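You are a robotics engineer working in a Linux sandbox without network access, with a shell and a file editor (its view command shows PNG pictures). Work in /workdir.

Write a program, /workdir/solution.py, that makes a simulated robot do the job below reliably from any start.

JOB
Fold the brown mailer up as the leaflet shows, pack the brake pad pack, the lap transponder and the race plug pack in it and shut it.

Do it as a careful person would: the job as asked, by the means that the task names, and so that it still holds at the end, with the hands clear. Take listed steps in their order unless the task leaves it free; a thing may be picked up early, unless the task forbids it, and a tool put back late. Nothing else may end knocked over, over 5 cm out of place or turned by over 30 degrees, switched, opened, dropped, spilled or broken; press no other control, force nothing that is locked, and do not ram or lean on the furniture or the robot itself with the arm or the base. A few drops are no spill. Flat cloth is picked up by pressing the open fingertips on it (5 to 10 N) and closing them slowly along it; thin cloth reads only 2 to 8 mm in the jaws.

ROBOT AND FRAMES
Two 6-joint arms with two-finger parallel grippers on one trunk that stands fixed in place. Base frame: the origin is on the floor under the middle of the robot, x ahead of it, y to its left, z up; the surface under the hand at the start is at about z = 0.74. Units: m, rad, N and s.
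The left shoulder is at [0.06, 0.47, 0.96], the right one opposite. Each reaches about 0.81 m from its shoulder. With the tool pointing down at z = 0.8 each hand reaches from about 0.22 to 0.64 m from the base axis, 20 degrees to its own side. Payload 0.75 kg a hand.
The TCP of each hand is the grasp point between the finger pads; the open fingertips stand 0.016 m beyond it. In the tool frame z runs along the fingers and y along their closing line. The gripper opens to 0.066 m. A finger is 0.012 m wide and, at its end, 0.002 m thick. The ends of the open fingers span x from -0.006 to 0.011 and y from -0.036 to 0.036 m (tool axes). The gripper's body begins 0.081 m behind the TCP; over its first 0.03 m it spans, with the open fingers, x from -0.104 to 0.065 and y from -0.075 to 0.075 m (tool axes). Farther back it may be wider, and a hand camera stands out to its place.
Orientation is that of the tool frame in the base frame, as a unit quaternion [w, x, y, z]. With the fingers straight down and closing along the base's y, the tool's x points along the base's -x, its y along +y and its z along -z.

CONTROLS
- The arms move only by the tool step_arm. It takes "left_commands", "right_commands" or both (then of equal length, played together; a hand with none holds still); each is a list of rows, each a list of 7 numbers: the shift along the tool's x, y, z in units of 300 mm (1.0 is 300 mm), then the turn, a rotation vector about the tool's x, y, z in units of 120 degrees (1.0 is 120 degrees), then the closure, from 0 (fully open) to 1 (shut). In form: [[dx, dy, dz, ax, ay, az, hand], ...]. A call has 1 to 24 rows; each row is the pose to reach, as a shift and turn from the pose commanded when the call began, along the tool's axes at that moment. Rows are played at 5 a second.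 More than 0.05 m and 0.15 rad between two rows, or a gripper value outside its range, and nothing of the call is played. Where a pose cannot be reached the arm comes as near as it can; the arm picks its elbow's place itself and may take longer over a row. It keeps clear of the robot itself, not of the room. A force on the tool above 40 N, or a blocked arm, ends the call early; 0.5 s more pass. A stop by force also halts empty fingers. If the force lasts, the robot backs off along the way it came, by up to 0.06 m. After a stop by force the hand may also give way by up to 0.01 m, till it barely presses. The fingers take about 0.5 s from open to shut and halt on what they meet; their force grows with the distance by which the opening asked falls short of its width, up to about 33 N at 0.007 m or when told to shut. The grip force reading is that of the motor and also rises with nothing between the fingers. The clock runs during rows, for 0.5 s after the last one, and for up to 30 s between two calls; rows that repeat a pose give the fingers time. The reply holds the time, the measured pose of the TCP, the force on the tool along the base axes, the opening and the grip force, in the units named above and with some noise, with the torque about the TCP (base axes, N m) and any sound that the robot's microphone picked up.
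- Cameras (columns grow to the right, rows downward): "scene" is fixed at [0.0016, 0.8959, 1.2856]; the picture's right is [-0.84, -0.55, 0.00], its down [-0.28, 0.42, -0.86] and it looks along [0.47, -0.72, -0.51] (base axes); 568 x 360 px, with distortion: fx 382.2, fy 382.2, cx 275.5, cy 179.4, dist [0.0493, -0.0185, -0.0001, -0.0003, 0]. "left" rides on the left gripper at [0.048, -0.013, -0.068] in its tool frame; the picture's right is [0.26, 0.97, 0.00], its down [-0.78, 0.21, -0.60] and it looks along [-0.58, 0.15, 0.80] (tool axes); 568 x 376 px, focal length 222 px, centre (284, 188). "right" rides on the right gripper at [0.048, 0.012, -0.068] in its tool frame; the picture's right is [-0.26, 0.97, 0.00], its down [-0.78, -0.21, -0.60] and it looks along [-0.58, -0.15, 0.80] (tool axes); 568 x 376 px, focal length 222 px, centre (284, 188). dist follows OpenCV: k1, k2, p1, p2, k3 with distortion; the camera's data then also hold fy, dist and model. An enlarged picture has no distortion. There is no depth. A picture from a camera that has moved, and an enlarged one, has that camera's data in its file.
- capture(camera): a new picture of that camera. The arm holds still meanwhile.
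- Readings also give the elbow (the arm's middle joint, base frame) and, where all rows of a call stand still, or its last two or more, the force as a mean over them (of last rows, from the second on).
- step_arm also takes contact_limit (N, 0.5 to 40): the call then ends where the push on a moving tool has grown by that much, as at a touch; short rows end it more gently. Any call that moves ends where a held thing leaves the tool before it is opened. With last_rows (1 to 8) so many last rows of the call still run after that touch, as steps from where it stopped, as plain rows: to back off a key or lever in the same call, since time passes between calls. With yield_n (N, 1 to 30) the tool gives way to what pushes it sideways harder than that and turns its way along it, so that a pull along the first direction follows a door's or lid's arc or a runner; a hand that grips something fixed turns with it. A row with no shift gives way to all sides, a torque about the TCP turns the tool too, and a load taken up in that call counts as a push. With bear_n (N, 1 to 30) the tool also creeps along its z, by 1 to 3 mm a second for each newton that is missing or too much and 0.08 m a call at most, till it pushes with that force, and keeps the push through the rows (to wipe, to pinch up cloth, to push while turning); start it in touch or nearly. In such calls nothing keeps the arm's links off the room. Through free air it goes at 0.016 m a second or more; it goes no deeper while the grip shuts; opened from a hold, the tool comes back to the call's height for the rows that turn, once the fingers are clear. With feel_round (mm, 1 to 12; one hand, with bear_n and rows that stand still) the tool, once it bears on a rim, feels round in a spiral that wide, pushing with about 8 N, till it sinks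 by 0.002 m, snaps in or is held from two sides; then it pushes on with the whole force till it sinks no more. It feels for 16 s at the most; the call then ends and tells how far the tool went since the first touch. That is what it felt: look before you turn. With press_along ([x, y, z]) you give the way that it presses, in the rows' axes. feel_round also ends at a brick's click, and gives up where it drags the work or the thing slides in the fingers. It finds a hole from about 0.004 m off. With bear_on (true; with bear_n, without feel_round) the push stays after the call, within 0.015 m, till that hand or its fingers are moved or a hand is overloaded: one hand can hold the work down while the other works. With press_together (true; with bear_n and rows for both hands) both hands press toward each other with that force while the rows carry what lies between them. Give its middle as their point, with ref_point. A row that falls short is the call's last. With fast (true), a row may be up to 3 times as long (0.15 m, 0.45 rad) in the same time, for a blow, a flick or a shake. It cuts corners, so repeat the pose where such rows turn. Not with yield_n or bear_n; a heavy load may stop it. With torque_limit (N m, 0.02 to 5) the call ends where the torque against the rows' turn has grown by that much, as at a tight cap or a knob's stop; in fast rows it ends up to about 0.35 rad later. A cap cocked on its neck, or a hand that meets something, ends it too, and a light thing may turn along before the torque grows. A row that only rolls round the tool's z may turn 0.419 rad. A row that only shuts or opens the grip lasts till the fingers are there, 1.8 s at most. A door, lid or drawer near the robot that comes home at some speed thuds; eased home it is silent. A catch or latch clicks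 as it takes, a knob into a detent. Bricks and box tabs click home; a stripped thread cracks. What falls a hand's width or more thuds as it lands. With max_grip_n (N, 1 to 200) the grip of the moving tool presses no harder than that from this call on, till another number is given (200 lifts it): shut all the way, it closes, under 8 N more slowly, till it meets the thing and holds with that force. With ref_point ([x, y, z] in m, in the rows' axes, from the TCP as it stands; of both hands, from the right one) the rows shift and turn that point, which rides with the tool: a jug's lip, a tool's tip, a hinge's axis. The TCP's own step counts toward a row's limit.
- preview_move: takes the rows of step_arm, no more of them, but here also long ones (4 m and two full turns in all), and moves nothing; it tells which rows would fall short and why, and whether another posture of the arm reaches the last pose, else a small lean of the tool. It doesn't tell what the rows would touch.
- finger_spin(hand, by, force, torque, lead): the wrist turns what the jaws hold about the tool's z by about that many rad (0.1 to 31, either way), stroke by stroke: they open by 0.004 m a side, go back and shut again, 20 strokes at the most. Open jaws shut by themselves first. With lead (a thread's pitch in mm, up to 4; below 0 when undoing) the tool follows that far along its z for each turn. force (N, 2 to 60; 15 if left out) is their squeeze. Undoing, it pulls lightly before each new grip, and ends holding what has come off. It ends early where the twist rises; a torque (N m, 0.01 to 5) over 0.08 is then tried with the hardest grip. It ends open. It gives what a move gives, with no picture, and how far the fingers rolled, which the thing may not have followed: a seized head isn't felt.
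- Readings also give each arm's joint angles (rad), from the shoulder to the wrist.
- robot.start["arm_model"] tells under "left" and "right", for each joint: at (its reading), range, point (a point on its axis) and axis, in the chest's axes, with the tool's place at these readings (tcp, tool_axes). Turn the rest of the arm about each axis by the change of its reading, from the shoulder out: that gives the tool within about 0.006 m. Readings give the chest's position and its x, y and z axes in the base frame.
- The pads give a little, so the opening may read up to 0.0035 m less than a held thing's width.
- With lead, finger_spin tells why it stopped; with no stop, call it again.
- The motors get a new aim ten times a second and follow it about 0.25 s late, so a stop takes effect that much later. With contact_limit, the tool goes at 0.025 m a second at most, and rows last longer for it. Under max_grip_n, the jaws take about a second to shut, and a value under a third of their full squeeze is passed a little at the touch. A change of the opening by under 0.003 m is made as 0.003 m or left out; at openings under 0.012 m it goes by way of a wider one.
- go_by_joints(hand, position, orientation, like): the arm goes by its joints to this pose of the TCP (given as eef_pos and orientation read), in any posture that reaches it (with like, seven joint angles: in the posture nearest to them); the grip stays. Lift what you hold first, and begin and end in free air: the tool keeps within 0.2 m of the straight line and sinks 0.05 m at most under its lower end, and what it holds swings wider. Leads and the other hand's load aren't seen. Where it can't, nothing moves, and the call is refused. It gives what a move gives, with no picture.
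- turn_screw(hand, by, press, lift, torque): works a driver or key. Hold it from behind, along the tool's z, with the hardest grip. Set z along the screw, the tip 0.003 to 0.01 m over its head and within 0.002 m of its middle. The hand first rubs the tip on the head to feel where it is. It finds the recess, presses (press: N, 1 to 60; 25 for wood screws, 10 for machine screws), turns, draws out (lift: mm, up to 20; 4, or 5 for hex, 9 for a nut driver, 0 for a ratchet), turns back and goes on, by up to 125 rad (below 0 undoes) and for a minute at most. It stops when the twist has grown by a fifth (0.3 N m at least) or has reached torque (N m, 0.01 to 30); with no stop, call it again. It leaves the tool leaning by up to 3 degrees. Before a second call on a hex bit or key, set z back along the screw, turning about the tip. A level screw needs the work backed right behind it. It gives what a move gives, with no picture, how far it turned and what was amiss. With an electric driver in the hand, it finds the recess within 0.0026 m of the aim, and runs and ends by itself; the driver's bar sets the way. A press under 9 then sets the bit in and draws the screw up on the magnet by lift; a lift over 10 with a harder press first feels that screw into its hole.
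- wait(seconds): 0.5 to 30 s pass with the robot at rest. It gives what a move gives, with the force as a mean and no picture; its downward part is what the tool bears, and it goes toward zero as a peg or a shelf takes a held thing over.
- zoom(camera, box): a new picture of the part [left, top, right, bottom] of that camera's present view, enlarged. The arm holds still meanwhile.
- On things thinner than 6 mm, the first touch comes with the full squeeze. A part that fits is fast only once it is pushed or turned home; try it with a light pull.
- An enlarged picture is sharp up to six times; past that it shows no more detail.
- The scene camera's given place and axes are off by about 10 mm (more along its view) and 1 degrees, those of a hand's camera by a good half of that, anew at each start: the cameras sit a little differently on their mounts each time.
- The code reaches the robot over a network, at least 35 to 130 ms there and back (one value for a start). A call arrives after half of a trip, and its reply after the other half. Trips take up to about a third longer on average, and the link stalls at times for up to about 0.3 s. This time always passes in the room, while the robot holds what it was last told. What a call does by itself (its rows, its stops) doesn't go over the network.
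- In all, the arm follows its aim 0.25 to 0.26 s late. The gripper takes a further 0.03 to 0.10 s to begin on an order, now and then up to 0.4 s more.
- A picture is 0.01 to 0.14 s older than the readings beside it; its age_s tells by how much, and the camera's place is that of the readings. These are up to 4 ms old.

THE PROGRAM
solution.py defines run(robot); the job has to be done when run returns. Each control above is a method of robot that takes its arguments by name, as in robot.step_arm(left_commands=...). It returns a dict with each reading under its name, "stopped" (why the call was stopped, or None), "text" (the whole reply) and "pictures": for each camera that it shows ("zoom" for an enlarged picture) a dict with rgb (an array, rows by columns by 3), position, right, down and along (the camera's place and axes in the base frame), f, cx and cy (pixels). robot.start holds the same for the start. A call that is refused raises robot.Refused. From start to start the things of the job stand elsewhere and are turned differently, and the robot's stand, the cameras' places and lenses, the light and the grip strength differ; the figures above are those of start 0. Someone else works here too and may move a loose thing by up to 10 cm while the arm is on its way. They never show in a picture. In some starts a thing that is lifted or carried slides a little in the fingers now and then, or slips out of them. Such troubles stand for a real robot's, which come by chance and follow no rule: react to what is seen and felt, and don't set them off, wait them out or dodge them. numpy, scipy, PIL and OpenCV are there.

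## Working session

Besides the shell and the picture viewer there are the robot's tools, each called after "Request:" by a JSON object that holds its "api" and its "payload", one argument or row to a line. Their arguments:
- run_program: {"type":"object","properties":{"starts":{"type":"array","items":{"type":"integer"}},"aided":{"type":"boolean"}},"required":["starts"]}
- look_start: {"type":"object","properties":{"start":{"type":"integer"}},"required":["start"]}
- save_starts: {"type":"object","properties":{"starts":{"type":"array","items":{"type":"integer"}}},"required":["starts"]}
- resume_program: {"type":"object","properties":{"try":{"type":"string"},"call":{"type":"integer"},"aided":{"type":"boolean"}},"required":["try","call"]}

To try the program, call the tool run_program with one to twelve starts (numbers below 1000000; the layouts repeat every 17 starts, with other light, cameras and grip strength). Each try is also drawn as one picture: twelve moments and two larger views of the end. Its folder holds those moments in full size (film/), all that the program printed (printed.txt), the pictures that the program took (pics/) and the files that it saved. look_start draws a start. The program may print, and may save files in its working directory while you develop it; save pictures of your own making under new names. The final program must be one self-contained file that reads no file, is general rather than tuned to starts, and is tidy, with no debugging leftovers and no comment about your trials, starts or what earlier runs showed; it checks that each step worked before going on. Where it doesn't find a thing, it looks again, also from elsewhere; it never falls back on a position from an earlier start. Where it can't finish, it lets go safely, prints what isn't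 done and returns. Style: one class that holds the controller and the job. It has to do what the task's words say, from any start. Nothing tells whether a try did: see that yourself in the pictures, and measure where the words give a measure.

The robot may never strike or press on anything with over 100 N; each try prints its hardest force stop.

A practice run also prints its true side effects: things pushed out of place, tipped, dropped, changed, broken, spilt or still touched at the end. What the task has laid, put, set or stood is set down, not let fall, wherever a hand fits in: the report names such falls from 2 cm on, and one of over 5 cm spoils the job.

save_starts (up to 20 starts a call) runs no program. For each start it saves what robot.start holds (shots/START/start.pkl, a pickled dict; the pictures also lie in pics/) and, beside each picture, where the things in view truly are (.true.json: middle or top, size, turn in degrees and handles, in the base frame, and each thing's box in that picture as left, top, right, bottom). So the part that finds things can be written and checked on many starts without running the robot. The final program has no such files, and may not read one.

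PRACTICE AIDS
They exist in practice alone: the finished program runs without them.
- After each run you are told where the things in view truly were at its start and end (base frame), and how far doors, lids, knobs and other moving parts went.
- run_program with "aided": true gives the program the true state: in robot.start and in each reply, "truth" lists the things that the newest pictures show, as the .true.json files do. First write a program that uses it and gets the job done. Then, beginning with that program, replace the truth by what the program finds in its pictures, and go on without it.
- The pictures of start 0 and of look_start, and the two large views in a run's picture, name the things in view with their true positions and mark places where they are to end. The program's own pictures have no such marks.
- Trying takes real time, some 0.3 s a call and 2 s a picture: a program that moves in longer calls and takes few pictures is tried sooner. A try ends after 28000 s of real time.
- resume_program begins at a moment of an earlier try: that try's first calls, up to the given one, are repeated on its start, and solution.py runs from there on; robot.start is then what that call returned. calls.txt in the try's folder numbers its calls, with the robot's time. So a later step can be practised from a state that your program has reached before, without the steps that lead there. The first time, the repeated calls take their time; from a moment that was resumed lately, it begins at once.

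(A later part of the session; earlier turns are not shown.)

```bash
cd /workdir; cat dev/p5_things.py dev/p7_job.py dev/p9_dev.py dev/f3.py dev/build.py
```

```text
    # ---------------------------------------------------------------- the things to pack

    @staticmethod
    def thing_colour(name, image):
        r, g, b = np.moveaxis(image + 2.0, -1, 0)
        red, blue = np.log(r / g), np.log(b / g)
        if name == BRAKE:
            return (red > 0.36) & (blue > -0.4 * red) & (r > 35)
        if name == TRANSPONDER:
            return (blue > 0.2) & (blue > -0.45 * red) & (red < -0.14) & (b > 40)
        return (abs(red - 0.1) < 0.22) & (g > 50) & ((blue < np.interp(g, [60, 110], [-0.9, -0.58])) | (blue < -0.25 - 3.5 * np.maximum(red, 0)))

    def find_thing(self, name, view):
        """The best fit of a thing's box to its colour in a picture: how well it fills the box, and its x, y and yaw."""
        own = self.thing_colour(name, view["image"]) & ~self.finger_mask(view, 0.0)
        card, table = self.colours(view["image"])
        patches = cv2.morphologyEx(own.astype(np.uint8), cv2.MORPH_OPEN, cv2.getStructuringElement(cv2.MORPH_CROSS, (3, 3)))
        light, bridge = view["image"].max(-1), 2 * int(0.02 * view["f"] / max(view["at"][2] - TABLE, 0.08)) + 1
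        _, labels, stats, middles = cv2.connectedComponentsWithStats(
            cv2.morphologyEx(patches, cv2.MORPH_CLOSE, np.ones((bridge, bridge), np.uint8)))
        best = 0.0, None
        for k in 1 + np.argsort(-stats[1:, cv2.CC_STAT_AREA])[:4]:
            x, y, _ = unproject(view, middles[k], TABLE + 0.012)
            if stats[k, cv2.CC_STAT_AREA] < 25 or not (0.15 < x < 0.9 and abs(y) < 0.8):
                continue
            blob = cv2.fillConvexPoly(np.zeros(own.shape, np.uint8), cv2.convexHull(cv2.findNonZero(np.uint8(labels == k))), 1)
            glare = light > np.median(light[own & (blob > 0)])
            row_sums = np.pad(np.select([own, blob > 0, table, glare, card], [1, 0.6, -1, 0.3, -1]) + 0.3, 1).cumsum(1)

            def fill(place):
                inside, area = covered(row_sums, project(view, corners(name, place))[0])
                return inside - 0.3 * area, area

            first = max((np.array([x, y, yaw]) for yaw in np.radians(np.arange(0, 180, 15))), key=lambda p: fill(p)[0])
            place = minimize(lambda p: -fill(p)[0], first, method="Nelder-Mead", options=dict(
                initial_simplex=first + np.diag([0.008, 0.008, 0.2, 0])[:, :3], xatol=2e-4, fatol=0.5)).x
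            inside, area = fill(place)
            best = max(best, (inside / max(area, blob.sum()), place), key=lambda fit: fit[0])
        return best

    def search(self, views):
        """Yields these pictures, then new ones from more and more places."""
        yield views
        if self.locked:
            self.hop("right", LOADING, (0, 23, -90))
            self.play(right=self.route("right", [dict(tip=self.at(0, -12, 100), gap=FULL_OPEN), dict(tip=self.at(0, -8, 72))]))
            views = [self.look("right")]
            self.withdraw("right")
            yield views
        yield [self.look(camera) for camera in ("scene", *HANDS)]
        for (x, y, tilt), hand in product(SEARCH_LOOKS, HANDS):
            self.jump(hand, [x, -SIDE[hand] * y, 0.98], lean(0, tilt), ELBOW_UP)
            views = [self.look(hand), self.look("scene")]
            self.withdraw(hand)
            yield views

    def locate(self, name, views=()):
        """Finds a thing. Inside the box, the walls and the other things hide much of it."""
        for views in self.search(views):
            fill, place = max((self.find_thing(name, view) for view in views), key=lambda fit: fit[0], default=(0, None))
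            print("   locate", name, round(fill, 2), None if place is None else place.round(3))
            if fill > 0.6 or (fill > 0.38 and self.locked and self.in_box(name, place)):
                self.things[name] = place
                return
        raise Stuck("the %s was not found" % name)

    def hand_clear(self, tip, axes, gap):
        """Whether a hand at this pose keeps off the robot's platform, the leaflet and the mailer's walls."""
        body = tip + BODY @ axes.T
        leaflet = room(self.leaflet_room, body[:, :2] - np.outer(body[:, 2] - TABLE, [0.4, 0]))
        card = self.folded(self.state())[2]
        x, y, back = ((card[card[:, 2] > TABLE + 0.01] - tip) @ axes * [1000, 1000, -1000]).T
        touch = (back > -3) & (np.abs(y) < np.interp(back, [0, 51, 97], [gap * 500 + 3, gap * 500 + 28, 78])) \
            & (x > np.interp(back, [0, 51, 85, 92], [-8, -25, -29, -110])) & (x < np.interp(back, [0, 51, 70, 76], [7, 22, 25, 64]))
        return np.maximum(body[:, 0] - PLATFORM[0], body[:, 2] - PLATFORM[1]).min() > 0.008 and leaflet.min() > 0.01 and not touch.any()

    def in_box(self, name, place=None):
        place = self.things[name] if place is None else place
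        return bool(np.all(np.abs(self.local(corners(name, place))[:, :2]) < [86, 59]))

    def grip_place(self, name, place):
        return np.r_[place[:2], TABLE + THINGS[name][2] - 0.0095]

    def grasp_pose(self, name):
        """The hand, tool axes, opening and joint angles above it with which a thing is taken across its width."""
        place, width = self.things[name], THINGS[name][1]
        tip = self.grip_place(name, place)
        tilts = [tilt for tilt in np.radians([0, 5, -5, 10, -10, 15, -15, 20, -20]) if abs(np.sin(tilt)) * width < 0.0095]
        for gap, slant, tilt, hand, yaw in product((min(width + 0.024, FULL_OPEN), width + 0.008)[int(self.in_box(name)):], (23, 12, 35), tilts,
                                                   sorted(HANDS, key=lambda h: SIDE[h] * place[1]), (place[2], place[2] + np.pi)):
            axes = turn(rz(yaw)[:, 0] * tilt) @ lean(np.degrees(yaw), slant, 180)
            path = [self.joints_for(hand, tip + UP * height, axes, ELBOW_UP) for height in (0, 0.05, 0.1)]
            if all(q is not None and abs(q[5]) < 2.95 and 0.35 < q[4] < 2.1 and q[1] < 1.15 for q in path) \
                    and all(self.hand_clear(tip + UP * height, axes, gap) for height in (0, 0.05, 0.1)):
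                return hand, axes, gap, path[-1]
        raise Stuck("the %s lies out of reach" % name)

    def pick(self, name):
        """Takes a thing up and returns the hand that holds it."""
        for _ in range(6):
            hand, axes, gap, q = self.grasp_pose(name)
            tip, hover = self.grip_place(name, self.things[name]), 0.035
            if self.locked:
                self.jump(hand, self.spot(hand, *LOADING) + 0.02 * UP, axes, q)
            if self.locked and abs(self.local(tip)[0]) < 200:
                self.move(hand, tip + 0.1 * UP)
                hover = 0.062
            else:
                self.jump(hand, tip + 0.1 * UP, axes, q)
            self.move(hand, tip + hover * UP, gap=FULL_OPEN, speed=0.08, free=True)
            self.settle(hand, 0.0015)
            view = self.look(hand)
            fill, place = self.find_thing(name, view)
            self.keep("pick", [view])
            print("pick", name, hand, round(fill, 2), None if place is None else (place - self.things[name]).round(3))
            if fill > 0.5:
                moved, turned = place[:2] - tip[:2], wrap(2 * (place[2] - self.things[name][2])) / 2
                self.things[name] = place
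                if np.linalg.norm(moved) < 0.02 and abs(turned) < 0.15 and self.grasp(hand, name, tip + [*moved, 0], rz(turned) @ axes, gap):
                    return hand
            self.withdraw(hand)
            if fill < 0.6:
                self.locate(name)
        raise Stuck("the %s could not be picked up" % name)

    def grasp(self, hand, name, tip, axes, gap):
        """Shuts the fingers lightly on a thing and lifts it a little; tells whether it is held."""
        self.play(**{hand: self.route(hand, [dict(tip=np.r_[tip[:2], self.goal[hand][0][2] - 0.005], axes=axes, gap=gap, speed=0.04),
                                             dict(), dict(), dict(tip=tip, speed=0.05)])})
        self.grip(hand, 0, squeeze=14, rows=7)
        self.move(hand, tip + 0.02 * UP, speed=0.06)
        self.where("lifted", hand)
        if self.holds(hand, name):
            self.carried = hand, name
        else:
            self.grip(hand, gap)
        return bool(self.carried)

    def withdraw(self, hand):
        """Takes an empty hand up and to its place beside the mailer."""
        if hand in self.adrift:
            self.jump(hand, *self.tip(hand))
        tip = self.goal[hand][0]
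        self.play(**{hand: self.route(hand, [dict(tip=np.r_[tip[:2], max(tip[2], TABLE + 0.105)]), dict(gap=FULL_OPEN)])})
        if not self.locked:
            self.jump(hand, [0.36, -SIDE[hand] * 0.28, 0.92], lean(SIDE[hand] * 50, 10), ELBOW_UP)
            return
        if abs(self.local(tip)[0]) < 200:
            self.move(hand, self.spot(hand, *LOADING))
        self.hop(hand, np.add(LOADING, [0, 0, 60]), PARK[1])
        self.park(hand)

    def holds(self, hand, name):
        return abs(self.reading[hand + "_gripper_width"] - THINGS[name][1]) < 0.005

    def carry(self, name, set_down, *arguments):
        """Picks a thing up and has it set down; if it slips on the way, it is looked for and taken up again."""
        for _ in range(5):
            hand = self.pick(name)
            try:
                views = [set_down(hand, name, *arguments)]
            except Slipped:
                print("SLIPPED", name, self.robot.n, self.local(self.tip(hand)[0]).round(0))
                self.carried, views = None, []
                self.wait(1)
            else:
                self.withdraw(hand)
                self.locate(name, views)
                return
            self.jump(hand, *self.tip(hand))
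            self.move(hand, np.r_[self.goal[hand][0][:2], TABLE + 0.105])
            self.grip(hand, FULL_OPEN)
            views = [self.look(hand)]
            self.withdraw(hand)
            self.locate(name, views)
        raise Stuck("the %s slipped again and again" % name)

    def release(self, hand, gap):
        self.carried = None
        self.grip(hand, gap, rows=4)

    def make_room(self, way):
        """Sets aside the things that lie where the mailer is to slide or be folded; tells whether there were any."""
        rim = blank_edges(10.0)[0] * 1.07
        swept = np.vstack([placed(place, rim) for place in way[1:]] + [placed(place, WORK_AREA) for place in (way[-1], BENCH)])
        area = cv2.convexHull(np.float32(swept))
        for count in range(8):
            names = [name for name, place in self.things.items() if overlap(area, name, place) > -0.002]
            if not names:
                return count > 0
            self.carry(max(names, key=lambda name: abs(self.things[name][1])), self.set_aside, area)
        raise Stuck("the things could not be set aside")

    def set_aside(self, hand, name, area):
        """Sets a carried thing down on the nearest free spot outside an area, and looks at it there."""
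        here = self.things[name]
        spots = [np.array([x, -SIDE[hand] * y, yaw]) for x in np.arange(0.27, 0.56, 0.02) for y in np.arange(0.26, 0.6, 0.02)
                 for yaw in here[2] + np.radians([0, 40, -40, 80])]
        spots = (spot for spot in sorted(spots, key=lambda spot: np.linalg.norm((spot - here) * [1, 1, 0.05]))
                 if overlap(area, name, spot) < -0.02 and room(self.table_room, corners(name, spot)[:, :2]).min() > 0.03
                 and all(np.linalg.norm((spot - place)[:2]) > 0.11 for other, place in self.things.items() if other != name))
        for spot in spots:
            tip, axes = self.grip_place(name, spot), rz(spot[2] - here[2]) @ self.level(hand)
            rows = self.route(hand, [dict(tip=self.goal[hand][0] + 0.015 * UP), dict(tip=tip + 0.035 * UP, axes=axes, speed=0.1),
                                     dict(tip=tip + 0.008 * UP, speed=0.06), dict(tip=tip - 0.001 * UP, speed=0.02)])
            if self.hand_clear(tip, axes, FULL_OPEN) and self.reachable(hand, rows + self.line(hand, tip + 0.1 * UP, start=rows[-1])):
                print("aside", name, spot.round(3))
                self.play(**{hand: rows})
                self.release(hand, THINGS[name][1] + 0.022)
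                self.play(**{hand: self.route(hand, [dict(tip=tip + 0.03 * UP), dict(tip=tip + 0.095 * UP, gap=FULL_OPEN)])})
                return self.look(hand)
        raise Stuck("there is no room for the %s" % name)

    def level(self, hand):
        """The hand's axes, rolled about the carried thing's length so that the jaws close level."""
        axes = self.goal[hand][1]
        return turn(unit(np.cross(UP, axes[:, 1])) * np.arcsin(axes[2, 1])) @ axes

    def reachable(self, hand, rows):
        q = self.joints(hand)
        for tip, axes, *_ in rows:
            q = self.joints_for(hand, tip, axes, q)
            if q is None or abs(q[4]) < 0.3 or abs(q[5]) >= ROLL_STOP:
                return False
        return True

    def shift_in_hand(self, hand, name, level):
        """How far a carried thing's middle lies along its length from the fingertips, in millimetres."""
        view = self.look(hand)
        self.keep("held", [view])
        (tcp, tool), tip = view["tool"], self.grip_place(name, BENCH)
        rest, change = tip - level @ TIP, level @ tool.T
        fill, place = self.find_thing(name, dict(view, at=rest + change @ (view["at"] - tcp), axes=change @ view["axes"], tool=(rest, level)))
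        print("   in hand %.2f" % fill, None if place is None else (place - BENCH).round(3))
        shift = (place[:2] - tip[:2]) @ self.towards(hand, 0, 1000, 0)[:2] if fill > 0.5 else 0.0
        return shift - np.clip(shift, -2, 2)

    def put_in(self, hand, name):
        """Sets a carried thing down on the floor of the box; beside a side wall it is tipped a little, so that the fingers fit."""
        (u, slant), (_, width, height) = LAYOUT[name], 1000 * np.array(THINGS[name])
        slants = (0, np.degrees(np.arccos(-self.level(hand)[2, 2])), -90)
        self.move(hand, self.goal[hand][0] + 0.07 * UP)
        if abs(self.local(self.goal[hand][0])[0]) < 200:
            self.move(hand, self.spot(hand, *LOADING))
        self.hop(hand, LOADING, slants)
        tipped, edge, level = ry(np.radians(-slant)), np.array([np.sign(slant) * width / 2, 0, 0]), self.tool(hand, *slants)
        axes = self.frame()[1] @ tipped @ self.frame()[1].T @ level
        u, _, w = [u, 0, CARD] - edge + tipped @ (edge + [0, 0, height - 10.5])
        self.play(free=True, **{hand: self.route(hand, [dict(tip=self.spot(hand, 150, -25, 100)), dict(tip=self.at(u - 0.6 * slant, -3, 95), axes=axes)])})
        self.settle(hand)
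        v = np.clip(3.5 - self.shift_in_hand(hand, name, level), -8, 15)
        self.play(**{hand: self.route(hand, [dict(tip=self.at(u - 0.5 * slant, v - 3, 80), speed=0.05), dict(tip=self.at(u - 0.1 * slant, v - 2, w + 14), speed=0.08),
                                             dict(tip=self.at(u, v, w + 6), speed=0.03), dict(tip=self.at(u, v, w), speed=0.02)])})
        self.where("down", hand)
        self.release(hand, (width + 7) / 1000)
        self.play(**{hand: self.route(hand, [dict(tip=self.goal[hand][0] - 0.025 * axes[:, 2], speed=0.05),
                                             dict(tip=self.at(0, -8, 72), axes=level), dict(gap=FULL_OPEN), dict(), dict()])})
        self.packed(name, hand)
        return self.look(hand)

    def pack(self, name):
        self.until(lambda: self.in_box(name), self.carry, name, self.put_in)
        self.observe()

    # ---------------------------------------------------------------- the job

    def lay_out(self):
        self.begin()
        self.slide_to(self.choose_bench(), (0.003, 0.008, 0.035))
        self.make_room([self.place])
        self.survey(CLOSE_LOOKS)
        self.set_gauge(); print("place", self.place - BENCH, {k[:5]: v.round(3) for k, v in self.things.items()}); self.say("ready")

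    def fold_walls(self):
        hand = "right" if placed(self.place, [0, 0.2])[1] > -0.015 else "left"
        self.until(lambda: self.angles["front"] > 78, self.fold_front, hand)
        self.until(lambda: self.angles["back"] > 76, self.fold_back, OTHER[hand])
        self.slide_to(BENCH + [0.002, 0, 0], (0.0065, 0.015, 0.05))

    def fold_all_ears(self):
        for hand in HANDS[::-1]:
            self.fold_ears(hand)

    def fold_sides(self):
        for hand in HANDS[::-1]:
            self.fold_side(hand)
            self.until(lambda: self.lies_at(BENCH, (0.013, 0.022, 0.09)), self.drag_box, hand)

    def let_go(self):
        """Puts back what is carried, opens the fingers and draws the hands back."""
        if self.carried:
            hand, name = self.carried
            with suppress(Stuck, Slipped, self.robot.Refused):
                _, axes, gap, q = self.grasp_pose(name)
                tip = self.grip_place(name, self.things[name])
                self.jump(hand, *self.tip(hand))
                self.move(hand, np.r_[self.goal[hand][0][:2], TABLE + 0.105])
                self.jump(hand, tip + 0.1 * UP, axes, q)
                self.move(hand, tip, speed=0.05)
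        for hand in HANDS:
            closure = max(1 - (self.reading[hand + "_gripper_width"] + 0.015) / FULL_OPEN, 0.0)
            up = self.tip(hand)[1][2] - UP
            with suppress(self.robot.Refused):
                self.robot.step_arm(**{hand + "_commands": [[*map(float, up * s), 0, 0, 0, closure] for s in np.clip(np.arange(-3, 7) * 0.03, 0, 1)]})

    def work(self):
        """Does the steps in their order; where one cannot be finished, lets go and tells what is left."""
        steps = [("laying the blank out", self.lay_out), ("the front and back walls", self.fold_walls), ("the ears", self.fold_all_ears),
                 ("the side walls", self.fold_sides), *(("packing the " + name, partial(self.pack, name)) for name in THINGS),
                 ("the lid's wings", self.fold_wings), ("shutting the lid", self.shut)]
        for number, (_, step) in list(enumerate(steps))[self.__dict__.get("first", 0):]:
            try:
                self.first = number
                step()
            except (Stuck, self.robot.Refused) as reason:
                import traceback; print(traceback.format_exc())
                self.let_go()
                print("Stopped: %s. Not done: %s." % (reason, "; ".join(name for name, _ in steps[number:])))
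                return
        print("The mailer is folded, packed and shut.")
    # dev helpers
    def trouble(self, text):
        print("TROUBLE #%d" % self.robot.n, " | ".join(l for l in text.split("\n") if not l.startswith(("left_", "right_", "chest", "left joints", "right joints"))))
    def truth(self, reply=None):
        reply = self.seen if reply is None else reply
        return {t["name"].replace("brown mailer ", ""): t for t in reply.get("truth") or []}
    @staticmethod
    def ab(n):
        n = n.replace(" wall", "").replace("lid wing", "wing").replace(" flap", "")
        return "".join(w[0] for w in n.split()).upper() if " " in n else n
    def hands_text(self):
        return " ".join("%s %s/%s" % (h[0], self.local(self.tip(h)[0]).round(0), (self.local(self.tip(h)[0]) - self.local(self.goal[h][0])).round(1)) for h in HANDS if self.tip(h)[0][2] < .9 or np.linalg.norm(self.tip(h)[0] - self.goal[h][0]) > .005)
    def say(self, label="", cams=("left",)):
        if not VERBOSE:
            self.dump(); print("[%s t=%.0f #%d]" % (label, self.reading["time"], self.robot.n), self.hands_text()); return {}
        d = {}; V = []
        for c in cams:
            V.append(self.look(c)); d.update(self.truth())
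        s = " ".join("%s=%.1f" % (self.ab(n), t["now"]) for n, t in sorted(d.items()) if "now" in t and abs(t["now"] - self.__dict__.setdefault("told", {}).get(n, 0)) > .6 and not self.told.update({n: t["now"]}))
        m = d.get("brown mailer")
        if m: s += " | M %s %s t%s" % (self.local(np.array(m["centre"])).round(0), round(m["yaw"] - np.degrees(self.place[2]), 1), m["tilt"])
        self.dump()
        print("[%s t=%.0f #%d]" % (label, self.reading["time"], self.robot.n), s, "|", self.hands_text())
        return d
    def report(self, creases, views, x, sd, q):
        d = {}
        for r in self.replies: d.update(self.truth(r))
        T = {self.ab(n): t["now"] for n, t in d.items() if "now" in t}; self.__dict__.setdefault("told", {}).update({n: t["now"] for n, t in d.items() if "now" in t})
        self.keep("obs:" + ",".join(creases), views, d)
        s = " ".join("%s=%.0f%s" % (self.ab(n), a, "(%.0f)" % T[self.ab(n)] if abs(T.get(self.ab(n), a) - a) > 2 else "") for n, a in zip(PANELS, x[3:])
                     if n in creases or abs(a - self.angles[n]) > 3 or (abs(T.get(self.ab(n), a) - a) > 5 and n not in self.locked))
        m, c = d.get("brown mailer"), self.folded(x)
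        e = np.r_[((c[0][0] + c[1][0] @ [0, 0, .0014])[:2] - m["centre"][:2] - self.gauge[:2]) * 1000, np.degrees(wrap(x[2] - self.gauge[2] - np.radians(m["yaw"])))] if m else np.zeros(3)
        print("[obs t=%.0f #%d] q%.2f moved %s%s" % (self.reading["time"], self.robot.n, q, ((x[:3] - self.place) * [1000, 1000, 57.3]).round(0), " ERR%s" % e.round(1) if abs(e).max() > 1.8 else ""), s, "|", self.hands_text())
        before = self.place, self.angles; self.place, self.angles = x[:3], dict(zip(PANELS, x[3:])); self.dump(); self.place, self.angles = before
    def packed(self, name, hand):
        self.keep("packed " + name, [self.look(hand)]); d = self.truth()
        print("    packed", *["%s %s %.0f t%s;" % (n[:5], self.local(np.array(d[n]["centre"]) + [*self.gauge[:2], 0]).round(0), d[n]["yaw"] - np.degrees(self.place[2]), d[n]["tilt"]) for n in THINGS if n in d and abs(d[n]["centre"][1]) < .15])
    def trace(self, row): pass
    def set_gauge(self):
        m = self.truth().get("brown mailer"); self.gauge = self.place - np.r_[m["centre"][:2], np.radians(m["yaw"])] if m else np.zeros(3)
    def keep(self, label, views, truth=None):
        import pickle
        V = [{k: cv2.imencode(".jpg", np.clip(x, 0, 255).round().astype("u1"), [1, 97, cv2.IMWRITE_JPEG_SAMPLING_FACTOR, cv2.IMWRITE_JPEG_SAMPLING_FACTOR_444])[1] if k == "image" else x for k, x in v.items() if k not in ("hidden", "tone", "card", "region", "edges")} for v in views]
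        pickle.dump(dict(label=label, views=V, truth=truth or self.truth(), place=self.place, angles=dict(self.angles), base=self.base, gauge=self.__dict__.get("gauge"), locked=set(self.locked),
                         hands={h: (*self.tip(h), self.reading[h + "_gripper_width"]) for h in HANDS}), open("o%03d.pkl" % self.robot.n, "wb"))
    def where(self, label, *hands):
        print("  ", label, "#%d" % self.robot.n, " ".join("%s %s/%s g%.1f F%s" % (h[0], self.local(self.tip(h)[0]).round(1), (self.local(self.tip(h)[0]) - self.local(self.goal[h][0])).round(1), self.reading[h + "_gripper_width"] * 1000, (np.array(self.reading[h + "_force"]) @ rz(self.place[2])).round(0)) for h in hands), *[k for k in self.reading if not k.startswith(("left", "right", "chest", "time", "stopped", "text", "pictures", "truth"))])
    def dump(self, name=None):
        import pickle, zlib
        d = {k: v for k, v in self.__dict__.items() if k not in ("robot", "seen", "views", "replies", "send")}
        d["calls"] = self.robot.n; d["reading"] = {k: v for k, v in self.reading.items() if k != "pictures"}
        d["overview"] = dict(self.overview, image=np.zeros(self.overview["image"].shape, "u1"))
        open("s%d.pkl" % self.robot.n, "wb").write(zlib.compress(pickle.dumps(d)))

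VERBOSE = False
_print = print
def print(*a, **k):
    if __name__ == "__main__" and not globals().get("LOG"): return _print(*a, **k)
    with open("log.txt", "a") as f: _print(*a, **{**k, "file": f})
    if a and str(a[0]).startswith(("Stopped", "The mailer", "TROUBLE", "SLIPPED", "AGAIN")): _print(*[str(x)[:230] for x in a])
class Counting:
    def __init__(self, robot, n=0):
        self.r, self.n, self.start, self.Refused = robot, n, robot.start, robot.Refused
    def __getattr__(self, name):
        def call(**kw):
            self.n += 1
            return getattr(self.r, name)(**kw)
        return call
np.set_printoptions(precision=4, suppress=True, linewidth=200)
def run(robot):
    Packer(Counting(robot)).work()
"""build.py exp.py [state.pkl ...] -> solution.py (dev build)"""
import sys,glob,base64
src=''.join(open(f).read() for f in sorted(glob.glob('/workdir/dev/p[0-9]_*.py')))
if len(sys.argv)>2:
    src+='\nSTATES=%r\n'%[base64.b64encode(open(f,'rb').read()) for f in sys.argv[2:]]
    src+='''
def resumed(robot):
    import pickle,base64,zlib
    S=[pickle.loads(zlib.decompress(base64.b64decode(x))) for x in STATES]
    st=min(S,key=lambda d:sum(np.abs(np.subtract(d['reading'][k],robot.start[k])).sum() for k in ('left_joint angles','right_joint angles'))+abs(d['reading']['time']-robot.start.get('time',0))/100) if len(S)>1 else S[0]
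    s=Packer.__new__(Packer); s.__dict__.update(st); s.robot=Counting(robot,s.calls)
    return s
'''
if len(sys.argv)>1: src+='\n'+open(sys.argv[1]).read()
open('/workdir/solution.py','w').write(src)
```

```bash
cd /workdir; ls data | tail -20; cut -c1-230 data/060_start7/log.txt
```

```text
047_0
047_2
047_7
049_13
049_15
049_6
049_7
052_15
057_0
057_1
057_3
057_4
058_0
060_10
060_13
060_2
060_7
060_8
060_9cut: data/060_start7/log.txt: No such file or directory
```

```bash
cd /workdir; cat dev/range.py; cat /tmp/r2.py; cat dev/keep.sh; cat dev/ed.py
```

```text
import sys,io,contextlib
exec(open('/workdir/dev/lib.py').read()); exec(open('/workdir/dev/geo.py').read())
class Quick(Dry):
    def check(s,angles):
        for h in HANDS:
            tcp,A,pts,_=chain(h,s.q[h])
            w=tcp+np.vstack([p for _,p,_ in parts(h,.066).values()])@A.T
            s.mark((h[0],'PLAT'),np.maximum(w[:,0]-.185,w[:,2]-.845).min()); s.mark((h[0],'q4'),(abs(s.q[h][4])-.1)*.04)
    def say(s,*a,**k): return {}
    def observe(s,*a,**k): pass
    def trace(s,r): pass
    def until(s,done,step,*a,**k): step(*a)
def test(place):
    s=Quick(place); out=[]
    for h in HANDS: s.jump(h,[.36,-SIDE[h]*.15,.88],lean(SIDE[h]*60,10,SIDE[h]*70))
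    s.park(*HANDS); s.angles.update(front=86,back=87,lid=5); s.sounds=[]
    def ears():
        for h in HANDS[::-1]: s.angles.update(front=78,back=78); s.fold_ears(h)
    def sides():
        for h in HANDS[::-1]:
            try: s.fold_side(h)
            except Stuck: s.park(*HANDS)
    def pack():
        for h in HANDS:
            s.hop(h,(290,-30,100),(0,23,-90))
            for u in (-36,40): s.move(h,s.at(u,1,95)); s.move(h,s.at(u,1,10)); s.move(h,s.at(u,1,95))
            s.park(h)
    for n,f in (('ears',ears),('sides',sides),('pack',pack),('wings',s.fold_wings),('shut',s.shut)):
        s.worst={}
        with contextlib.redirect_stdout(io.StringIO()): f()
        bad=['%s %.0f'%(' '.join(k),d*1000) for k,d in s.worst.items() if d<.006]
        if bad: out.append(n+': '+', '.join(bad))
    return '%s %s'%(place,' | '.join(out))
from multiprocessing import Pool
P=[(x,0,-90) for x in (.34,.35,.36,.37,.38,.39,.40,.41)]+[(.375,y,-90) for y in (-.04,-.02,.02,.04)]+[(.375,0,-90+a) for a in (-10,-5,5,10)]
for r in Pool(2).imap(test,P): print(r)
src=open('/workdir/dev/range.py').read(); exec(src[:src.index('def test')])
def test(place,h,now):
    s=Quick(place); out=[]
    for k in HANDS: s.jump(k,[.36,-SIDE[k]*.15,.88],lean(SIDE[k]*60,10,SIDE[k]*70))
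    s.park(*HANDS); s.angles.update(front=86,back=now[0])
    def fb(): s.angles['back']=now[1]; s.fold_back(h)
    for n,f in (('start',lambda:s.start_back(h)),('back',fb)):
        s.worst={}
        with contextlib.redirect_stdout(io.StringIO()): f()
        out.append(min(s.worst.values())>0)
    return out
for y,yaw,h,now in ((0,-90,'left',(15,33)),(0,-90,'left',(12,30)),(-.015,-90,'left',(15,33)),(.02,-90,'left',(15,33)),(0,-94,'left',(15,33)),(0.02,-80,'left',(15,33))):
    R=np.array([test((x,y,yaw),h,now) for x in np.arange(.372,.412,.003)]); print(y,yaw,now,.369+.003*R.sum(0))
#!/bin/sh
for d in /workdir/runs/$1_start*; do n=$(basename $d | sed 's/start//'); mkdir -p /workdir/data/$n; cp $d/o*.pkl $d/s*.pkl $d/printed.txt $d/log.txt /workdir/data/$n/ 2>/dev/null; done
def sub(p,a,b):
    p='/workdir/dev/'+p; s=open(p).read(); assert s.count(a)==1,(p,s.count(a),a); open(p,'w').write(s.replace(a,b))
def method(p,name,new):
    """replace method `name` (up to the next def/section) by `new`"""
    import re
    p='/workdir/dev/'+p; s=open(p).read(); i=s.index('    def %s('%name); m=re.search(r'\n\n    (def |@|# -----)',s[i:])
    j=i+m.start()+1 if m else len(s); open(p,'w').write(s[:i]+new.lstrip('\n')+s[j:])
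```

```bash
cd /workdir; cut -c1-170 data/060_7/log.txt | grep -v "^\[\(raised\|under\|72\|48\|over\|eased\|105\|62\|lid 62\)" | sed 's/|.*//' 
```

```text
survey 0.84 0/inf 39/0.20 0/inf 1/1.92 29/0.07 13/0.19 196/0.12 137/0.21 141/0.10 34/0.28 245/0.15 50/0.13 50/0.15
   locate brake pad pack 0.95 [0.422 0.189 0.109]
   locate lap transponder 0.9 [ 0.448 -0.452  2.949]
   locate race plug pack 0.91 [ 0.23  -0.436  1.355]
pick brake pad pack left 0.84 [-0.001 -0.     0.021]
   lifted #28 l [-366.6   41.5   21.9]/[-1.9 -2.3 -5.6] g49.2 F[ 6.  7. -8.]
aside brake pad pack [0.49  0.3   0.131]
   locate brake pad pack 0.85 [0.489 0.3   0.134]
slid 28 28 [ 0.     -0.0139 -0.0355]
slid 5 5 [ 0.0006  0.001  -0.0023]
survey 0.96 231/0.19 217/0.13 189/0.27 218/0.25 180/0.23 190/0.14 212/0.17 219/0.23 211/0.30 228/0.24 111/0.25 140/0.31 278/0.11 50/0.17 50/0.15
place [-0.0003  0.0016 -0.0025] {'brake': array([0.489, 0.3  , 0.134]), 'lap t': array([ 0.448, -0.452,  2.949]), 'race ': array([ 0.23 , -0.436,  1.355])}
[ready t=78 #72] l [-150.   -6.  137.]/[0. 0. 0.] r [152.  -5. 137.]/[0. 0. 0.]
[obs t=86 #77] q1.00 moved [ 0. -0.  0.] back=0 
[obs t=106 #90] q0.98 moved [ 0. -1.  0.] back=15 
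[obs t=115 #97] q0.93 moved [ 3. -1.  1.] front=38 
[obs t=130 #105] q0.97 moved [ 0.  1. -0.] front=36 
[front over t=147 #108] l [-28.  41.   6.]/[0.1 2.3 0.4] r [27. -5. 32.]/[1.6 3.1 2.1]
[obs t=153 #114] q0.98 moved [ 2. -1.  0.] front=84(88) back=14 LFE=-17 RFE=-16 
[obs t=164 #121] q0.96 moved [ 1. -1.  0.] back=14 
[obs t=190 #132] q0.90 moved [1. 1. 0.] back=33 
[back over t=212 #136] l [ 2. -2. 39.]/[ 11.9 -12.5   9.3] r [190.  17.   5.]/[ 0.3  2.8 -0.6]
[obs t=224 #144] q0.95 moved [-3.  0.  0.] front=84 back=86 lid=8 LBE=-2(-13) RBE=-2 
[obs t=230 #149] q0.98 moved [-0. -1.  0.] LBE=-6(-13) RBE=-8 
[right front ear over t=249 #153] l [-157.    2.    5.]/[1.3 1.2 0. ] r [ 53. -37.  17.]/[-1.9 -2.   1.5]
[obs t=256 #159] q0.98 moved [ 0. -0. -0.] front=80 LBE=-12 RFE=93 RBE=-13 
[right back ear over t=278 #164] l [-157.    1.    6.]/[1.5 1.3 0.1] r [54. 40. 16.]/[0.4 3.7 1.7]
[obs t=286 #170] q0.98 moved [0. 0. 0.] back=76 RBE=95 
[obs t=297 #177] q0.98 moved [ 0. -0.  0.] front=87 
[obs t=308 #184] q0.98 moved [ 0.  1. -0.] back=85 
[obs t=317 #191] q0.99 moved [0. 0. 0.]  
[left front ear over t=336 #195] l [-53. -36.  14.]/[ 2.1 -2.6  0.4] r [158.   1.   5.]/[-0.1  1.6 -0.7]
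[obs t=343 #201] q1.00 moved [-0.  0.  0.] front=82 LFE=96 
[left back ear over t=366 #206] l [-54.  39.  16.]/[-0.6  2.5  1. ] r [158.   1.   5.]/[-0.4  1.8 -0.7]
[obs t=374 #212] q0.99 moved [ 0. -0.  0.] back=78 LBE=96 
[obs t=385 #219] q0.99 moved [0. 0. 0.] front=89 
[obs t=396 #226] q0.98 moved [ 0.  0. -0.] back=86 
[obs t=408 #233] q0.96 moved [-0. -0. -0.]  
[obs t=432 #247] q0.96 moved [ 0. -2. -0.] RI=12 
   end height 11.7
[obs t=446 #255] q0.96 moved [ 0. -0.  0.] RO=21 RI=10 
[obs t=466 #264] q0.90 moved [-0.  1. -0.] RO=87 RT=66 
   pinch #268 r [85.8 -5.8 27.7]/[ 0.3  0.2 -0.3] g8.4 F[-7.  5. -4.]
   rocked #269 r [81.4 -6.2 30.3]/[-4.1 -0.2  2.3] g10.8 F[10. -7.  9.] heard
   sounds 0 ['click', 'click']
[obs t=488 #275] q0.98 moved [ 2.  2. -1.] RBE=95(90) RO=89 
[obs t=497 #280] q0.94 moved [0. 0. 0.]  
[obs t=520 #294] q0.95 moved [-0.  2.  0.] LI=16(12) 
   end height 19.2
[obs t=534 #302] q0.97 moved [-0.  0.  0.] LO=20 LI=15(12) 
[obs t=553 #311] q0.86 moved [ 0. -0.  0.] LO=86 LT=66(64) LI=26(29) 
   pinch #315 l [-83.   -5.5  28.6]/[2.5 0.5 0.6] g13.5 F[11.  7. -4.]
   freed #316 l [-87.1  -6.2  26.7]/[-1.6 -0.2 -1.3] g8.4 F[5. 3. 3.]
   rocked #317 l [-80.1  -6.4  30.8]/[ 5.4 -0.4  2.8] g10.8 F[-11.  -6.   9.] heard
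   sounds 0 ['click', 'click']
[obs t=577 #323] q0.98 moved [ 3. -3.  2.] LBE=95(90) LO=89 LT=77(82) 
pick brake pad pack left 0.83 [-0.002  0.    -0.016]
   lifted #330 l [-295.9  119.2   23.6]/[-1.1 -1.1 -3.9] g49.2 F[  5.   8. -10.]
   in hand 0.85 [0.004 0.001 1.651]
   down #338 l [-38.7   2.2  17.3]/[-0.3  0.7  1.8] g49.2 F[-13.  -5.   4.]
    packed brake [-39.   0.  11.] -90 t0;
   locate brake pad pack 0.81 [0.382 0.038 0.103]
[obs t=612 #349] q0.96 moved [-3. -2. -1.]  
pick lap transponder right 0.9 [-0.003  0.004  0.008]
   lifted #356 r [448.1  47.3  25.8]/[ 0.2 -0.4 -2.7] g41.4 F[-0. -1. -7.]
   in hand 0.85 [-0.002  0.     1.562]
   down #364 r [38.6  3.8 18.1]/[-3.8  0.3  2.6] g41.4 F[ 4. -3.  3.]
    packed brake [-41.   2.  11.] -89 t0; lap t [39.  3. 12.] 91 t0;
   locate lap transponder 0.73 [ 0.385 -0.041  0.062]
[obs t=647 #375] q0.96 moved [-0. -0. -0.]  
pick race plug pack right 0.88 [ 0.    -0.002  0.024]
   lifted #383 r [ 431.7 -167.4   32.2]/[ 0.7 -0.9 -0.3] g24.9 F[-2.  6. -8.]
   in hand 0.79 [ 0.006 -0.001  1.593]
   down #391 r [ 1.2 -0.  17.2]/[-2.8  0.4  2.9] g24.9 F[10. -7.  4.]
    packed brake [-44.   3.  11.] -90 t0; lap t [44.  4. 12.] 93 t0; race  [ 3. -0. 14.] -88 t0;
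   locate race plug pack 0.77 [ 0.382 -0.004  0.07 ]
[obs t=684 #402] q0.96 moved [ 0.  0. -0.]  
[obs t=714 #414] q0.88 moved [ 4. -1.  0.] lid=4 LW=49 RW=50 
[wings over t=733 #418] l [-50.  51. 124.]/[-4.   6.9  1. ] r [ 51.  53. 124.]/[4.5 8.8 1.5]
[obs t=740 #424] q0.96 moved [ 3. -2.  0.] lid=4 LW=90 RW=92 
[obs t=749 #429] q0.94 moved [ 0. -0. -0.] lid=4 tuck=-1 
[obs t=770 #439] q0.90 moved [2. 0. 1.] lid=1 tuck=56 
[obs t=788 #447] q0.95 moved [-1. -1. -0.] lid=35 tuck=58 
   pressed #453 r [  3.4 -45.9  64.1]/[ 0.1 -0.2 -2.3] g48.9 F[ 6. -6.  3.]
[obs t=814 #457] q0.99 moved [0. 0. 0.] back=93 lid=90 tuck=86(90) 
[obs t=822 #464] q0.98 moved [ 0.  1. -0.] lid=90 
The mailer is folded, packed and shut.
```

```bash
cd /workdir; for s in 2 9 10 13; do echo == $s; grep -E "packed|in hand|sounds|end height|^place|^slid" data/060_$s/log.txt | cut -c1-150; grep -o "q0\.[0-9]*" data/060_$s/log.txt | sort | head -3 | tr '\n' ' '; echo; done
```

```text
== 2
slid 30 36 [-0.0015 -0.0107 -0.0847]
slid 12 12 [-0.0042 -0.0017 -0.0111]
slid 3 3 [-0.0006  0.0001 -0.0026]
place [-0.0112  0.0329  0.2598] {'brake': array([0.37 , 0.362, 1.939]), 'lap t': array([ 0.269, -0.397,  0.167]), 'race ': array([ 0.392, -0.286,  0.3
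slid 13 13 [0.002  0.0025 0.0592]
slid 4 4 [0.0001 0.0002 0.0107]
   end height 11.2
   sounds 0 ['click', 'click']
   end height 16.2
   sounds 0 ['click', 'click']
   in hand 0.84 [0.003 0.001 1.603]
    packed brake [-37.   5.  11.] 90 t0;
   in hand 0.86 [ 0.001 -0.     1.573]
    packed brake [-37.   5.  11.] 91 t0; lap t [42.  4. 12.] 90 t0;
   in hand 0.86 [-0.002  0.     1.584]
    packed brake [-43.   7.  11.] 91 t0; lap t [45.  5. 12.] 92 t0; race  [ 2.  2. 14.] -89 t0;
The mailer is folded, packed and shut.
q0.85 q0.85 q0.86 
== 9
slid 20 20 [-0.005  -0.0099  0.0025]
slid 4 4 [-0.      0.0001 -0.0037]
place [-0.      0.0002 -0.0049] {'brake': array([0.489, 0.299, 0.781]), 'lap t': array([ 0.39 , -0.41 ,  0.095]), 'race ': array([ 0.277, -0.49 ,  2.0
   end height 12.0
   sounds 0 ['click', 'click']
   end height 9.4
   sounds 0 ['click', 'click']
   in hand 0.86 [0.001 0.001 1.603]
    packed brake [-39.   3.  11.] 90 t0;
   in hand 0.80 [-0.002  0.     1.572]
    packed brake [-41.   2.  11.] 90 t0; lap t [43.  2. 12.] 89 t0;
   in hand 0.82 [-0.002 -0.     1.578]
    packed brake [-43.   2.  11.] 90 t0; lap t [46.  2. 12.] 91 t0; race  [ 3.  2. 14.] -91 t0;
The mailer is folded, packed and shut.
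q0.86 q0.88 q0.90 
== 10
slid 13 13 [-0.0068  0.0015 -0.0545]
slid 4 4 [-0.001  -0.0002 -0.016 ]
place [-0.0112  0.0216 -0.0165] {'brake': array([0.449, 0.322, 2.777]), 'lap t': array([ 0.532, -0.281,  2.934]), 'race ': array([ 0.409, -0.322,  2.6
slid 6 6 [0.0004 0.001  0.0073]
   end height 12.3
   sounds 0 ['click', 'click']
   end height 21.1
   sounds 0 ['click', 'click']
   in hand 0.87 [0.008 0.002 1.586]
    packed brake [-40.   0.  11.] 89 t0;
   in hand 0.72 [ 0.    -0.002  1.538]
    packed brake [-42.   2.  11.] 90 t0; lap t [43.  6. 12.] 270 t0;
   in hand 0.66 [ 0.001 -0.     1.545]
    packed brake [-44.   4.  11.] 90 t0; lap t [45.  7. 12.] -89 t0; race  [ 2.  4. 14.] 90 t0;
The mailer is folded, packed and shut.
q0.79 q0.83 q0.86 
== 13
slid 30 33 [ 0.0015 -0.007  -0.1135]
slid 7 7 [-0.004  -0.0001 -0.0291]
slid 4 4 [-0.0001 -0.0002 -0.0017]
place [0.0001 0.032  0.3629] {'brake': array([0.389, 0.362, 2.136]), 'lap t': array([ 0.358, -0.363,  1.988]), 'race ': array([ 0.385, -0.455,  2.788]
slid 15 15 [0.0045 0.0009 0.072 ]
slid 5 5 [0.0009 0.0002 0.0178]
   end height 11.3
   sounds 0 ['click', 'click']
   end height 19.6
   sounds 0 ['click', 'click']
   in hand 0.93 [-0.002  0.     1.584]
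    packed brake [-38.   1.  11.] 90 t0;
   in hand 0.80 [0.001 0.    1.581]
    packed brake [-39.   2.  11.] 91 t0; lap t [43.  5. 12.] 90 t0;
   in hand 0.71 [-0.001 -0.     1.575]
    packed brake [-44.   3.  11.] 90 t0; lap t [46.  5. 12.] 92 t0; race  [ 2.  2. 14.] -90 t0;
The mailer is folded, packed and shut.
q0.78 q0.82 q0.89 
```

```bash
cd /workdir; cat dev/geo.py | head -120; cat dev/lib.py; cat dev/dry.py
```

```text
# dev only: hand and box geometry for clearance checks and drawings
from scipy.spatial import ConvexHull
def boxpts(x,y,z): return np.array([(a,b,c) for a in x for b in y for c in z],float)
def hand_parts(hand,gap):
    g=gap*500; P={}
    for s,n in ((-1,'f-'),(1,'f+')):
        P[n]=np.vstack([boxpts((-2.5,7.5),(s*g,s*(g+2)),(16,)),boxpts((-19,22),(s*(g+5),s*(g+26)),(-35,)),boxpts((-19,22),(s*(g+7),s*(g+28)),(-60,))])
        P[n+'c']=boxpts((-20,22),(s*(g+4),s*(g+32)),(-60,-85))
    P['rail']=boxpts((-24,26),(-75,75),(-81,-108))
    P['house']=np.vstack([boxpts((-104,-60),(-23,23),(-81,-125)),boxpts((-25,),(-23,23),(-105,-135))])
    c=MOUNT[hand][0]*1000
    P['cam']=np.vstack([boxpts((42,65),(c[1]-13,c[1]+13),(-65,-90))])
    P['wrist']=boxpts((-30,35),(-30,30),(-108,-225))
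    return {k:v/1000 for k,v in P.items()}
def draw_hand(im,view,hand,tip,axes,gap,col=(0,255,0)):
    for n,p in hand_parts(hand,gap).items():
        px=project(view,tip+(p-TIP)@axes.T)[0]
        cv2.polylines(im,[cv2.convexHull(px.astype(np.int32))],True,col,1)

def planes(p):
    return ConvexHull(p).equations
def cloud(p,step=.005):
    h=ConvexHull(p); out=[]
    for t in p[h.simplices]:
        n=int(max(np.linalg.norm(t[0]-t[1]),np.linalg.norm(t[0]-t[2]),np.linalg.norm(t[1]-t[2]))/step)+1
        out+=[t[0]+(t[1]-t[0])*i/n+(t[2]-t[0])*j/n for i in range(n+1) for j in range(n+1-i)]
    return np.unique(np.round(np.array(out)/step*2),axis=0)*step/2
_pp={}
def panel_cloud(n):
    if n not in _pp:
        o=np.array(PANELS[n][3],float); pts=[]
        for a,b in zip(o,np.roll(o,-1,0)):
            k=int(np.linalg.norm(b-a)/2)+1; pts+=[a+(b-a)*i/k for i in range(k)]
        pts+=[(u,v) for u in np.arange(o[:,0].min(),o[:,0].max(),5) for v in np.arange(o[:,1].min(),o[:,1].max(),5) if cv2.pointPolygonTest(o.astype('f4'),(float(u),float(v)),False)>0]
        _pp[n]=np.c_[np.array(pts),np.full(len(pts),CARD/2)]
    return _pp[n]
_hp={}
def parts(hand,gap):
    k=(hand,round(gap,3))
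    if k not in _hp: _hp[k]={n:(planes(p),p,cloud(p,.008)) for n,p in hand_parts(hand,gap).items()}
    return _hp[k]
def dist(eq,pts): return (pts@eq[:,:3].T+eq[:,3]).max(1).min()
from scipy.spatial import cKDTree
class Dry(Packer):
    """runs the job's motions on ideal arms and reports reach and clearance"""
    def __init__(s,place,start=5):
        Packer.__init__(s,Fake(shot(start))); s.place=np.array([place[0],place[1],np.radians(place[2])])
        s.q={h:Packer.joints(s,h) for h in HANDS}; s.worst={}; s.track=[]; s.label='start'; s.rows=0; s.film=[]; s.reading=dict(s.reading)
    def joints(s,h): return s.q[h] if hasattr(s,'q') else Packer.joints(s,h)
    def mark(s,k,d):
        s.worst[k]=min(s.worst.get(k,9),d)
    def check(s,angles):
        F=panel_frames(angles,s.base); o,R=s.frame(); clouds={}; names={}; fore={}
        for h in HANDS:
            tcp,A,pts,_=chain(h,s.q[h]); P=parts(h,FULL_OPEN*(1-s.closure[h]))
            clouds[h]=np.vstack([tcp+c@A.T for _,_,c in P.values()]); names[h]=sum([[n]*len(c) for n,(_,_,c) in P.items()],[])
            fore[h]=np.linspace(pts[2],pts[3],40)
            for pn in PANELS:
                w=o+(F[pn][0]+panel_cloud(pn)@F[pn][1].T)@R.T/1000; l=(w-tcp)@A
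                if np.linalg.norm(l-[0,0,-.07],axis=1).min()>.17: continue
                for n,(eq,_,_) in P.items(): s.mark((h[0],n[:1] if n[0]=='f' else n,pn),dist(eq,l)-.0014)
            for n,(_,p,c) in P.items():
                w=tcp+c@A.T
                if n[0]!='f': s.mark((h[0],n,'TABLE'),w[:,2].min()-TABLE)
                s.mark((h[0],n,'PLATFORM'),np.maximum(w[:,0]-.185,w[:,2]-.845).min())
            low=clouds[h][clouds[h][:,2]<TABLE+.026]; s.__dict__.setdefault('low',[]).append(((low-o)@R)[::7,:2])
            s.mark((h[0],'q4',''),abs(s.q[h][4])*.04); s.mark((h[0],'reach',''),.603-np.linalg.norm(pts[3]-pts[0]))
            s.mark((h[0],'limit',''),(np.minimum(s.q[h]-JOINT_LOW,JOINT_HIGH-s.q[h])-[0,0,0,0,0,.26]).min()*.1)
        d,i=cKDTree(clouds['left']).query(clouds['right']); j=d.argmin()
        s.mark(('hands','L'+names['left'][i[j]],'R'+names['right'][j]),d[j]-.015)
        for h in HANDS:
            s.mark(('hands',h[0]+'fore',''),cKDTree(fore[h]).query(clouds[OTHER[h]])[0].min()-.05)
            for pn in PANELS:
                w=o+(F[pn][0]+panel_cloud(pn)@F[pn][1].T)@R.T/1000
                s.mark((h[0],'fore',pn),cKDTree(fore[h]).query(w[::3])[0].min()-.035)
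        s.film.append((s.label,dict(angles),{h:(s.q[h].copy(),s.closure[h]) for h in HANDS},s.place.copy(),s.base))
    def play(s,free=False,squeeze=None,**paths):
        n=max(len(r) for r in paths.values()); s.rows+=n+2.5
        for k in range(n):
            ang=s.angles
            for h,rows in paths.items():
                r=rows[min(k,len(rows)-1)]; q=s.joints_for(h,r[0],r[1],s.q[h])
                if q is None: s.mark((h[0],'UNREACHABLE',''),-1)
                else:
                    if np.abs(q-s.q[h]).max()>.6: s.mark((h[0],'FLIP',''),-np.abs(q-s.q[h]).max()/1000)
                    s.q[h]=q
                s.goal[h],s.closure[h]=r[:2],r[2]
                s.reading[h+'_gripper_width']=FULL_OPEN*(1-r[2])
                a=next((a for t,a in s.track[::-1] if t is r[0]),None) or next((a for t,a in s.track[::-1] if k<n-1 and np.linalg.norm(t-r[0])<1e-9 and r[0] is not rows[0][0]),None)
                if a: ang={m:(ang[m] if m.startswith(OTHER[h]) and ang is not s.angles else a[m]) for m in a}
            s.check(ang)
        s.track=s.track[-300:]
    def swing(s,hand,panel,point,angles,*a,**k):
        before=dict(s.angles); rows=Packer.swing(s,hand,panel,point,angles,*a,**k)
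        for i,r in enumerate(rows):
            f=(i+1)/len(rows); s.track.append((r[0],{n:before[n]+f*(s.angles[n]-before[n]) for n in before}))
        return rows
    def observe(s,*a,**k): s.say('obs '+' '.join(a)[:9])
    def sweep(s,*a,**k):
        s.pre=dict(s.angles); return Packer.sweep(s,*a,**k)
    def come(s,*a,**k):
        keep,tr=s.angles,s.track; s.angles=s.pre; s.track=[]; Packer.come(s,*a,**k); s.angles,s.track=keep,tr
    def trace(s,r): s.track.append((r[0],dict(s.angles)))
    def wait(s,t): s.rows+=t*5
    def fix(s,d): pass
    def send(s,steps,squeeze=None): s.rows+=len(steps)+2.5
    def jump(s,hand,tip,axes,near=None):
        q=s.joints_for(hand,np.asarray(tip,float),axes,s.q[hand] if near is None else near); s.goal[hand]=(np.asarray(tip,float),axes)
        if q is None: return s.mark((hand[0],'UNREACHABLE','jump'),-1)
        for k in np.linspace(s.q[hand],q,10)[1 if s.rows else 9:]:
            s.q[hand]=k
            if s.rows: s.check(s.angles)
    def settle(s,*a,**k): pass
    def reach_goal(s,*a,**k): pass
    def where(s,*a,**k): pass
    def dump(s,*a,**k): pass
    def say(s,label='',*a,**k):
        bad=[(k,d) for k,d in s.worst.items() if d<(float(__import__("os").environ.get("M",.012)) if k[1]!="f" else -.0005 if k[2]=='floor' else .003)]
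        print('%-14s t=%3.0f'%(label,s.rows*.2),'; '.join('%s %.0f'%(' '.join(x for x in k if x),d*1000) for k,d in sorted(bad,key=lambda x:x[1])[:9]))
        s.worst={}; s.label=label; return {}
import glob,pickle,json
exec(''.join(open(f).read() for f in sorted(glob.glob('/workdir/dev/p[0-9]_*.py'))))
class Fake:
    Refused=Exception
    def __init__(s,start): s.start=start
def shot(n): return pickle.load(open(f'/workdir/shots/{n}/start.pkl','rb'))
def true0(n):
    d={}
    for c in ['scene','left','right']:
        for t in json.load(open(f'/workdir/shots/{n}/pics/000_{c}.true.json'))['things']: d[t['name']]=t
    return d
def save(f,im): cv2.imwrite(f,np.ascontiguousarray(np.clip(im,0,255).astype('u1')[...,::-1]))
def tile(ims,n):
    h=max(i.shape[0] for i in ims);w=max(i.shape[1] for i in ims); W=np.zeros((h*((len(ims)+n-1)//n),w*n,3),'u1')
    for k,i in enumerate(ims): W[k//n*h:k//n*h+i.shape[0],k%n*w:k%n*w+i.shape[1]]=np.clip(i,0,255)
    return W
def load(f):
    import zlib
    raw=open(f,'rb').read(); return pickle.loads(raw if raw[0]==128 else zlib.decompress(raw))
"""dry.py exp.py x y yaw | dry.py exp.py state.pkl"""
import sys
exec(open('/workdir/dev/lib.py').read()); exec(open('/workdir/dev/geo.py').read()); exec(open(sys.argv[1]).read())
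s=Dry([float(a) for a in sys.argv[2:5]] if len(sys.argv)>4 else (.361,.004,-90))
for h in HANDS: s.jump(h,[.36,-SIDE[h]*.15,.88],lean(SIDE[h]*60,10,SIDE[h]*70))
if len(sys.argv)==3:
    st=load(sys.argv[2]); p=Packer(s.robot); p.__dict__.update(st)
    s.place,s.angles,s.closure,s.goal,s.base=p.place,p.angles,p.closure,p.goal,p.base
    for h in HANDS: s.jump(h,*p.goal[h],near=p.joints(h))
job(s); s.say('end')
pickle.dump(s.film,open('/tmp/film.pkl','wb'))
```

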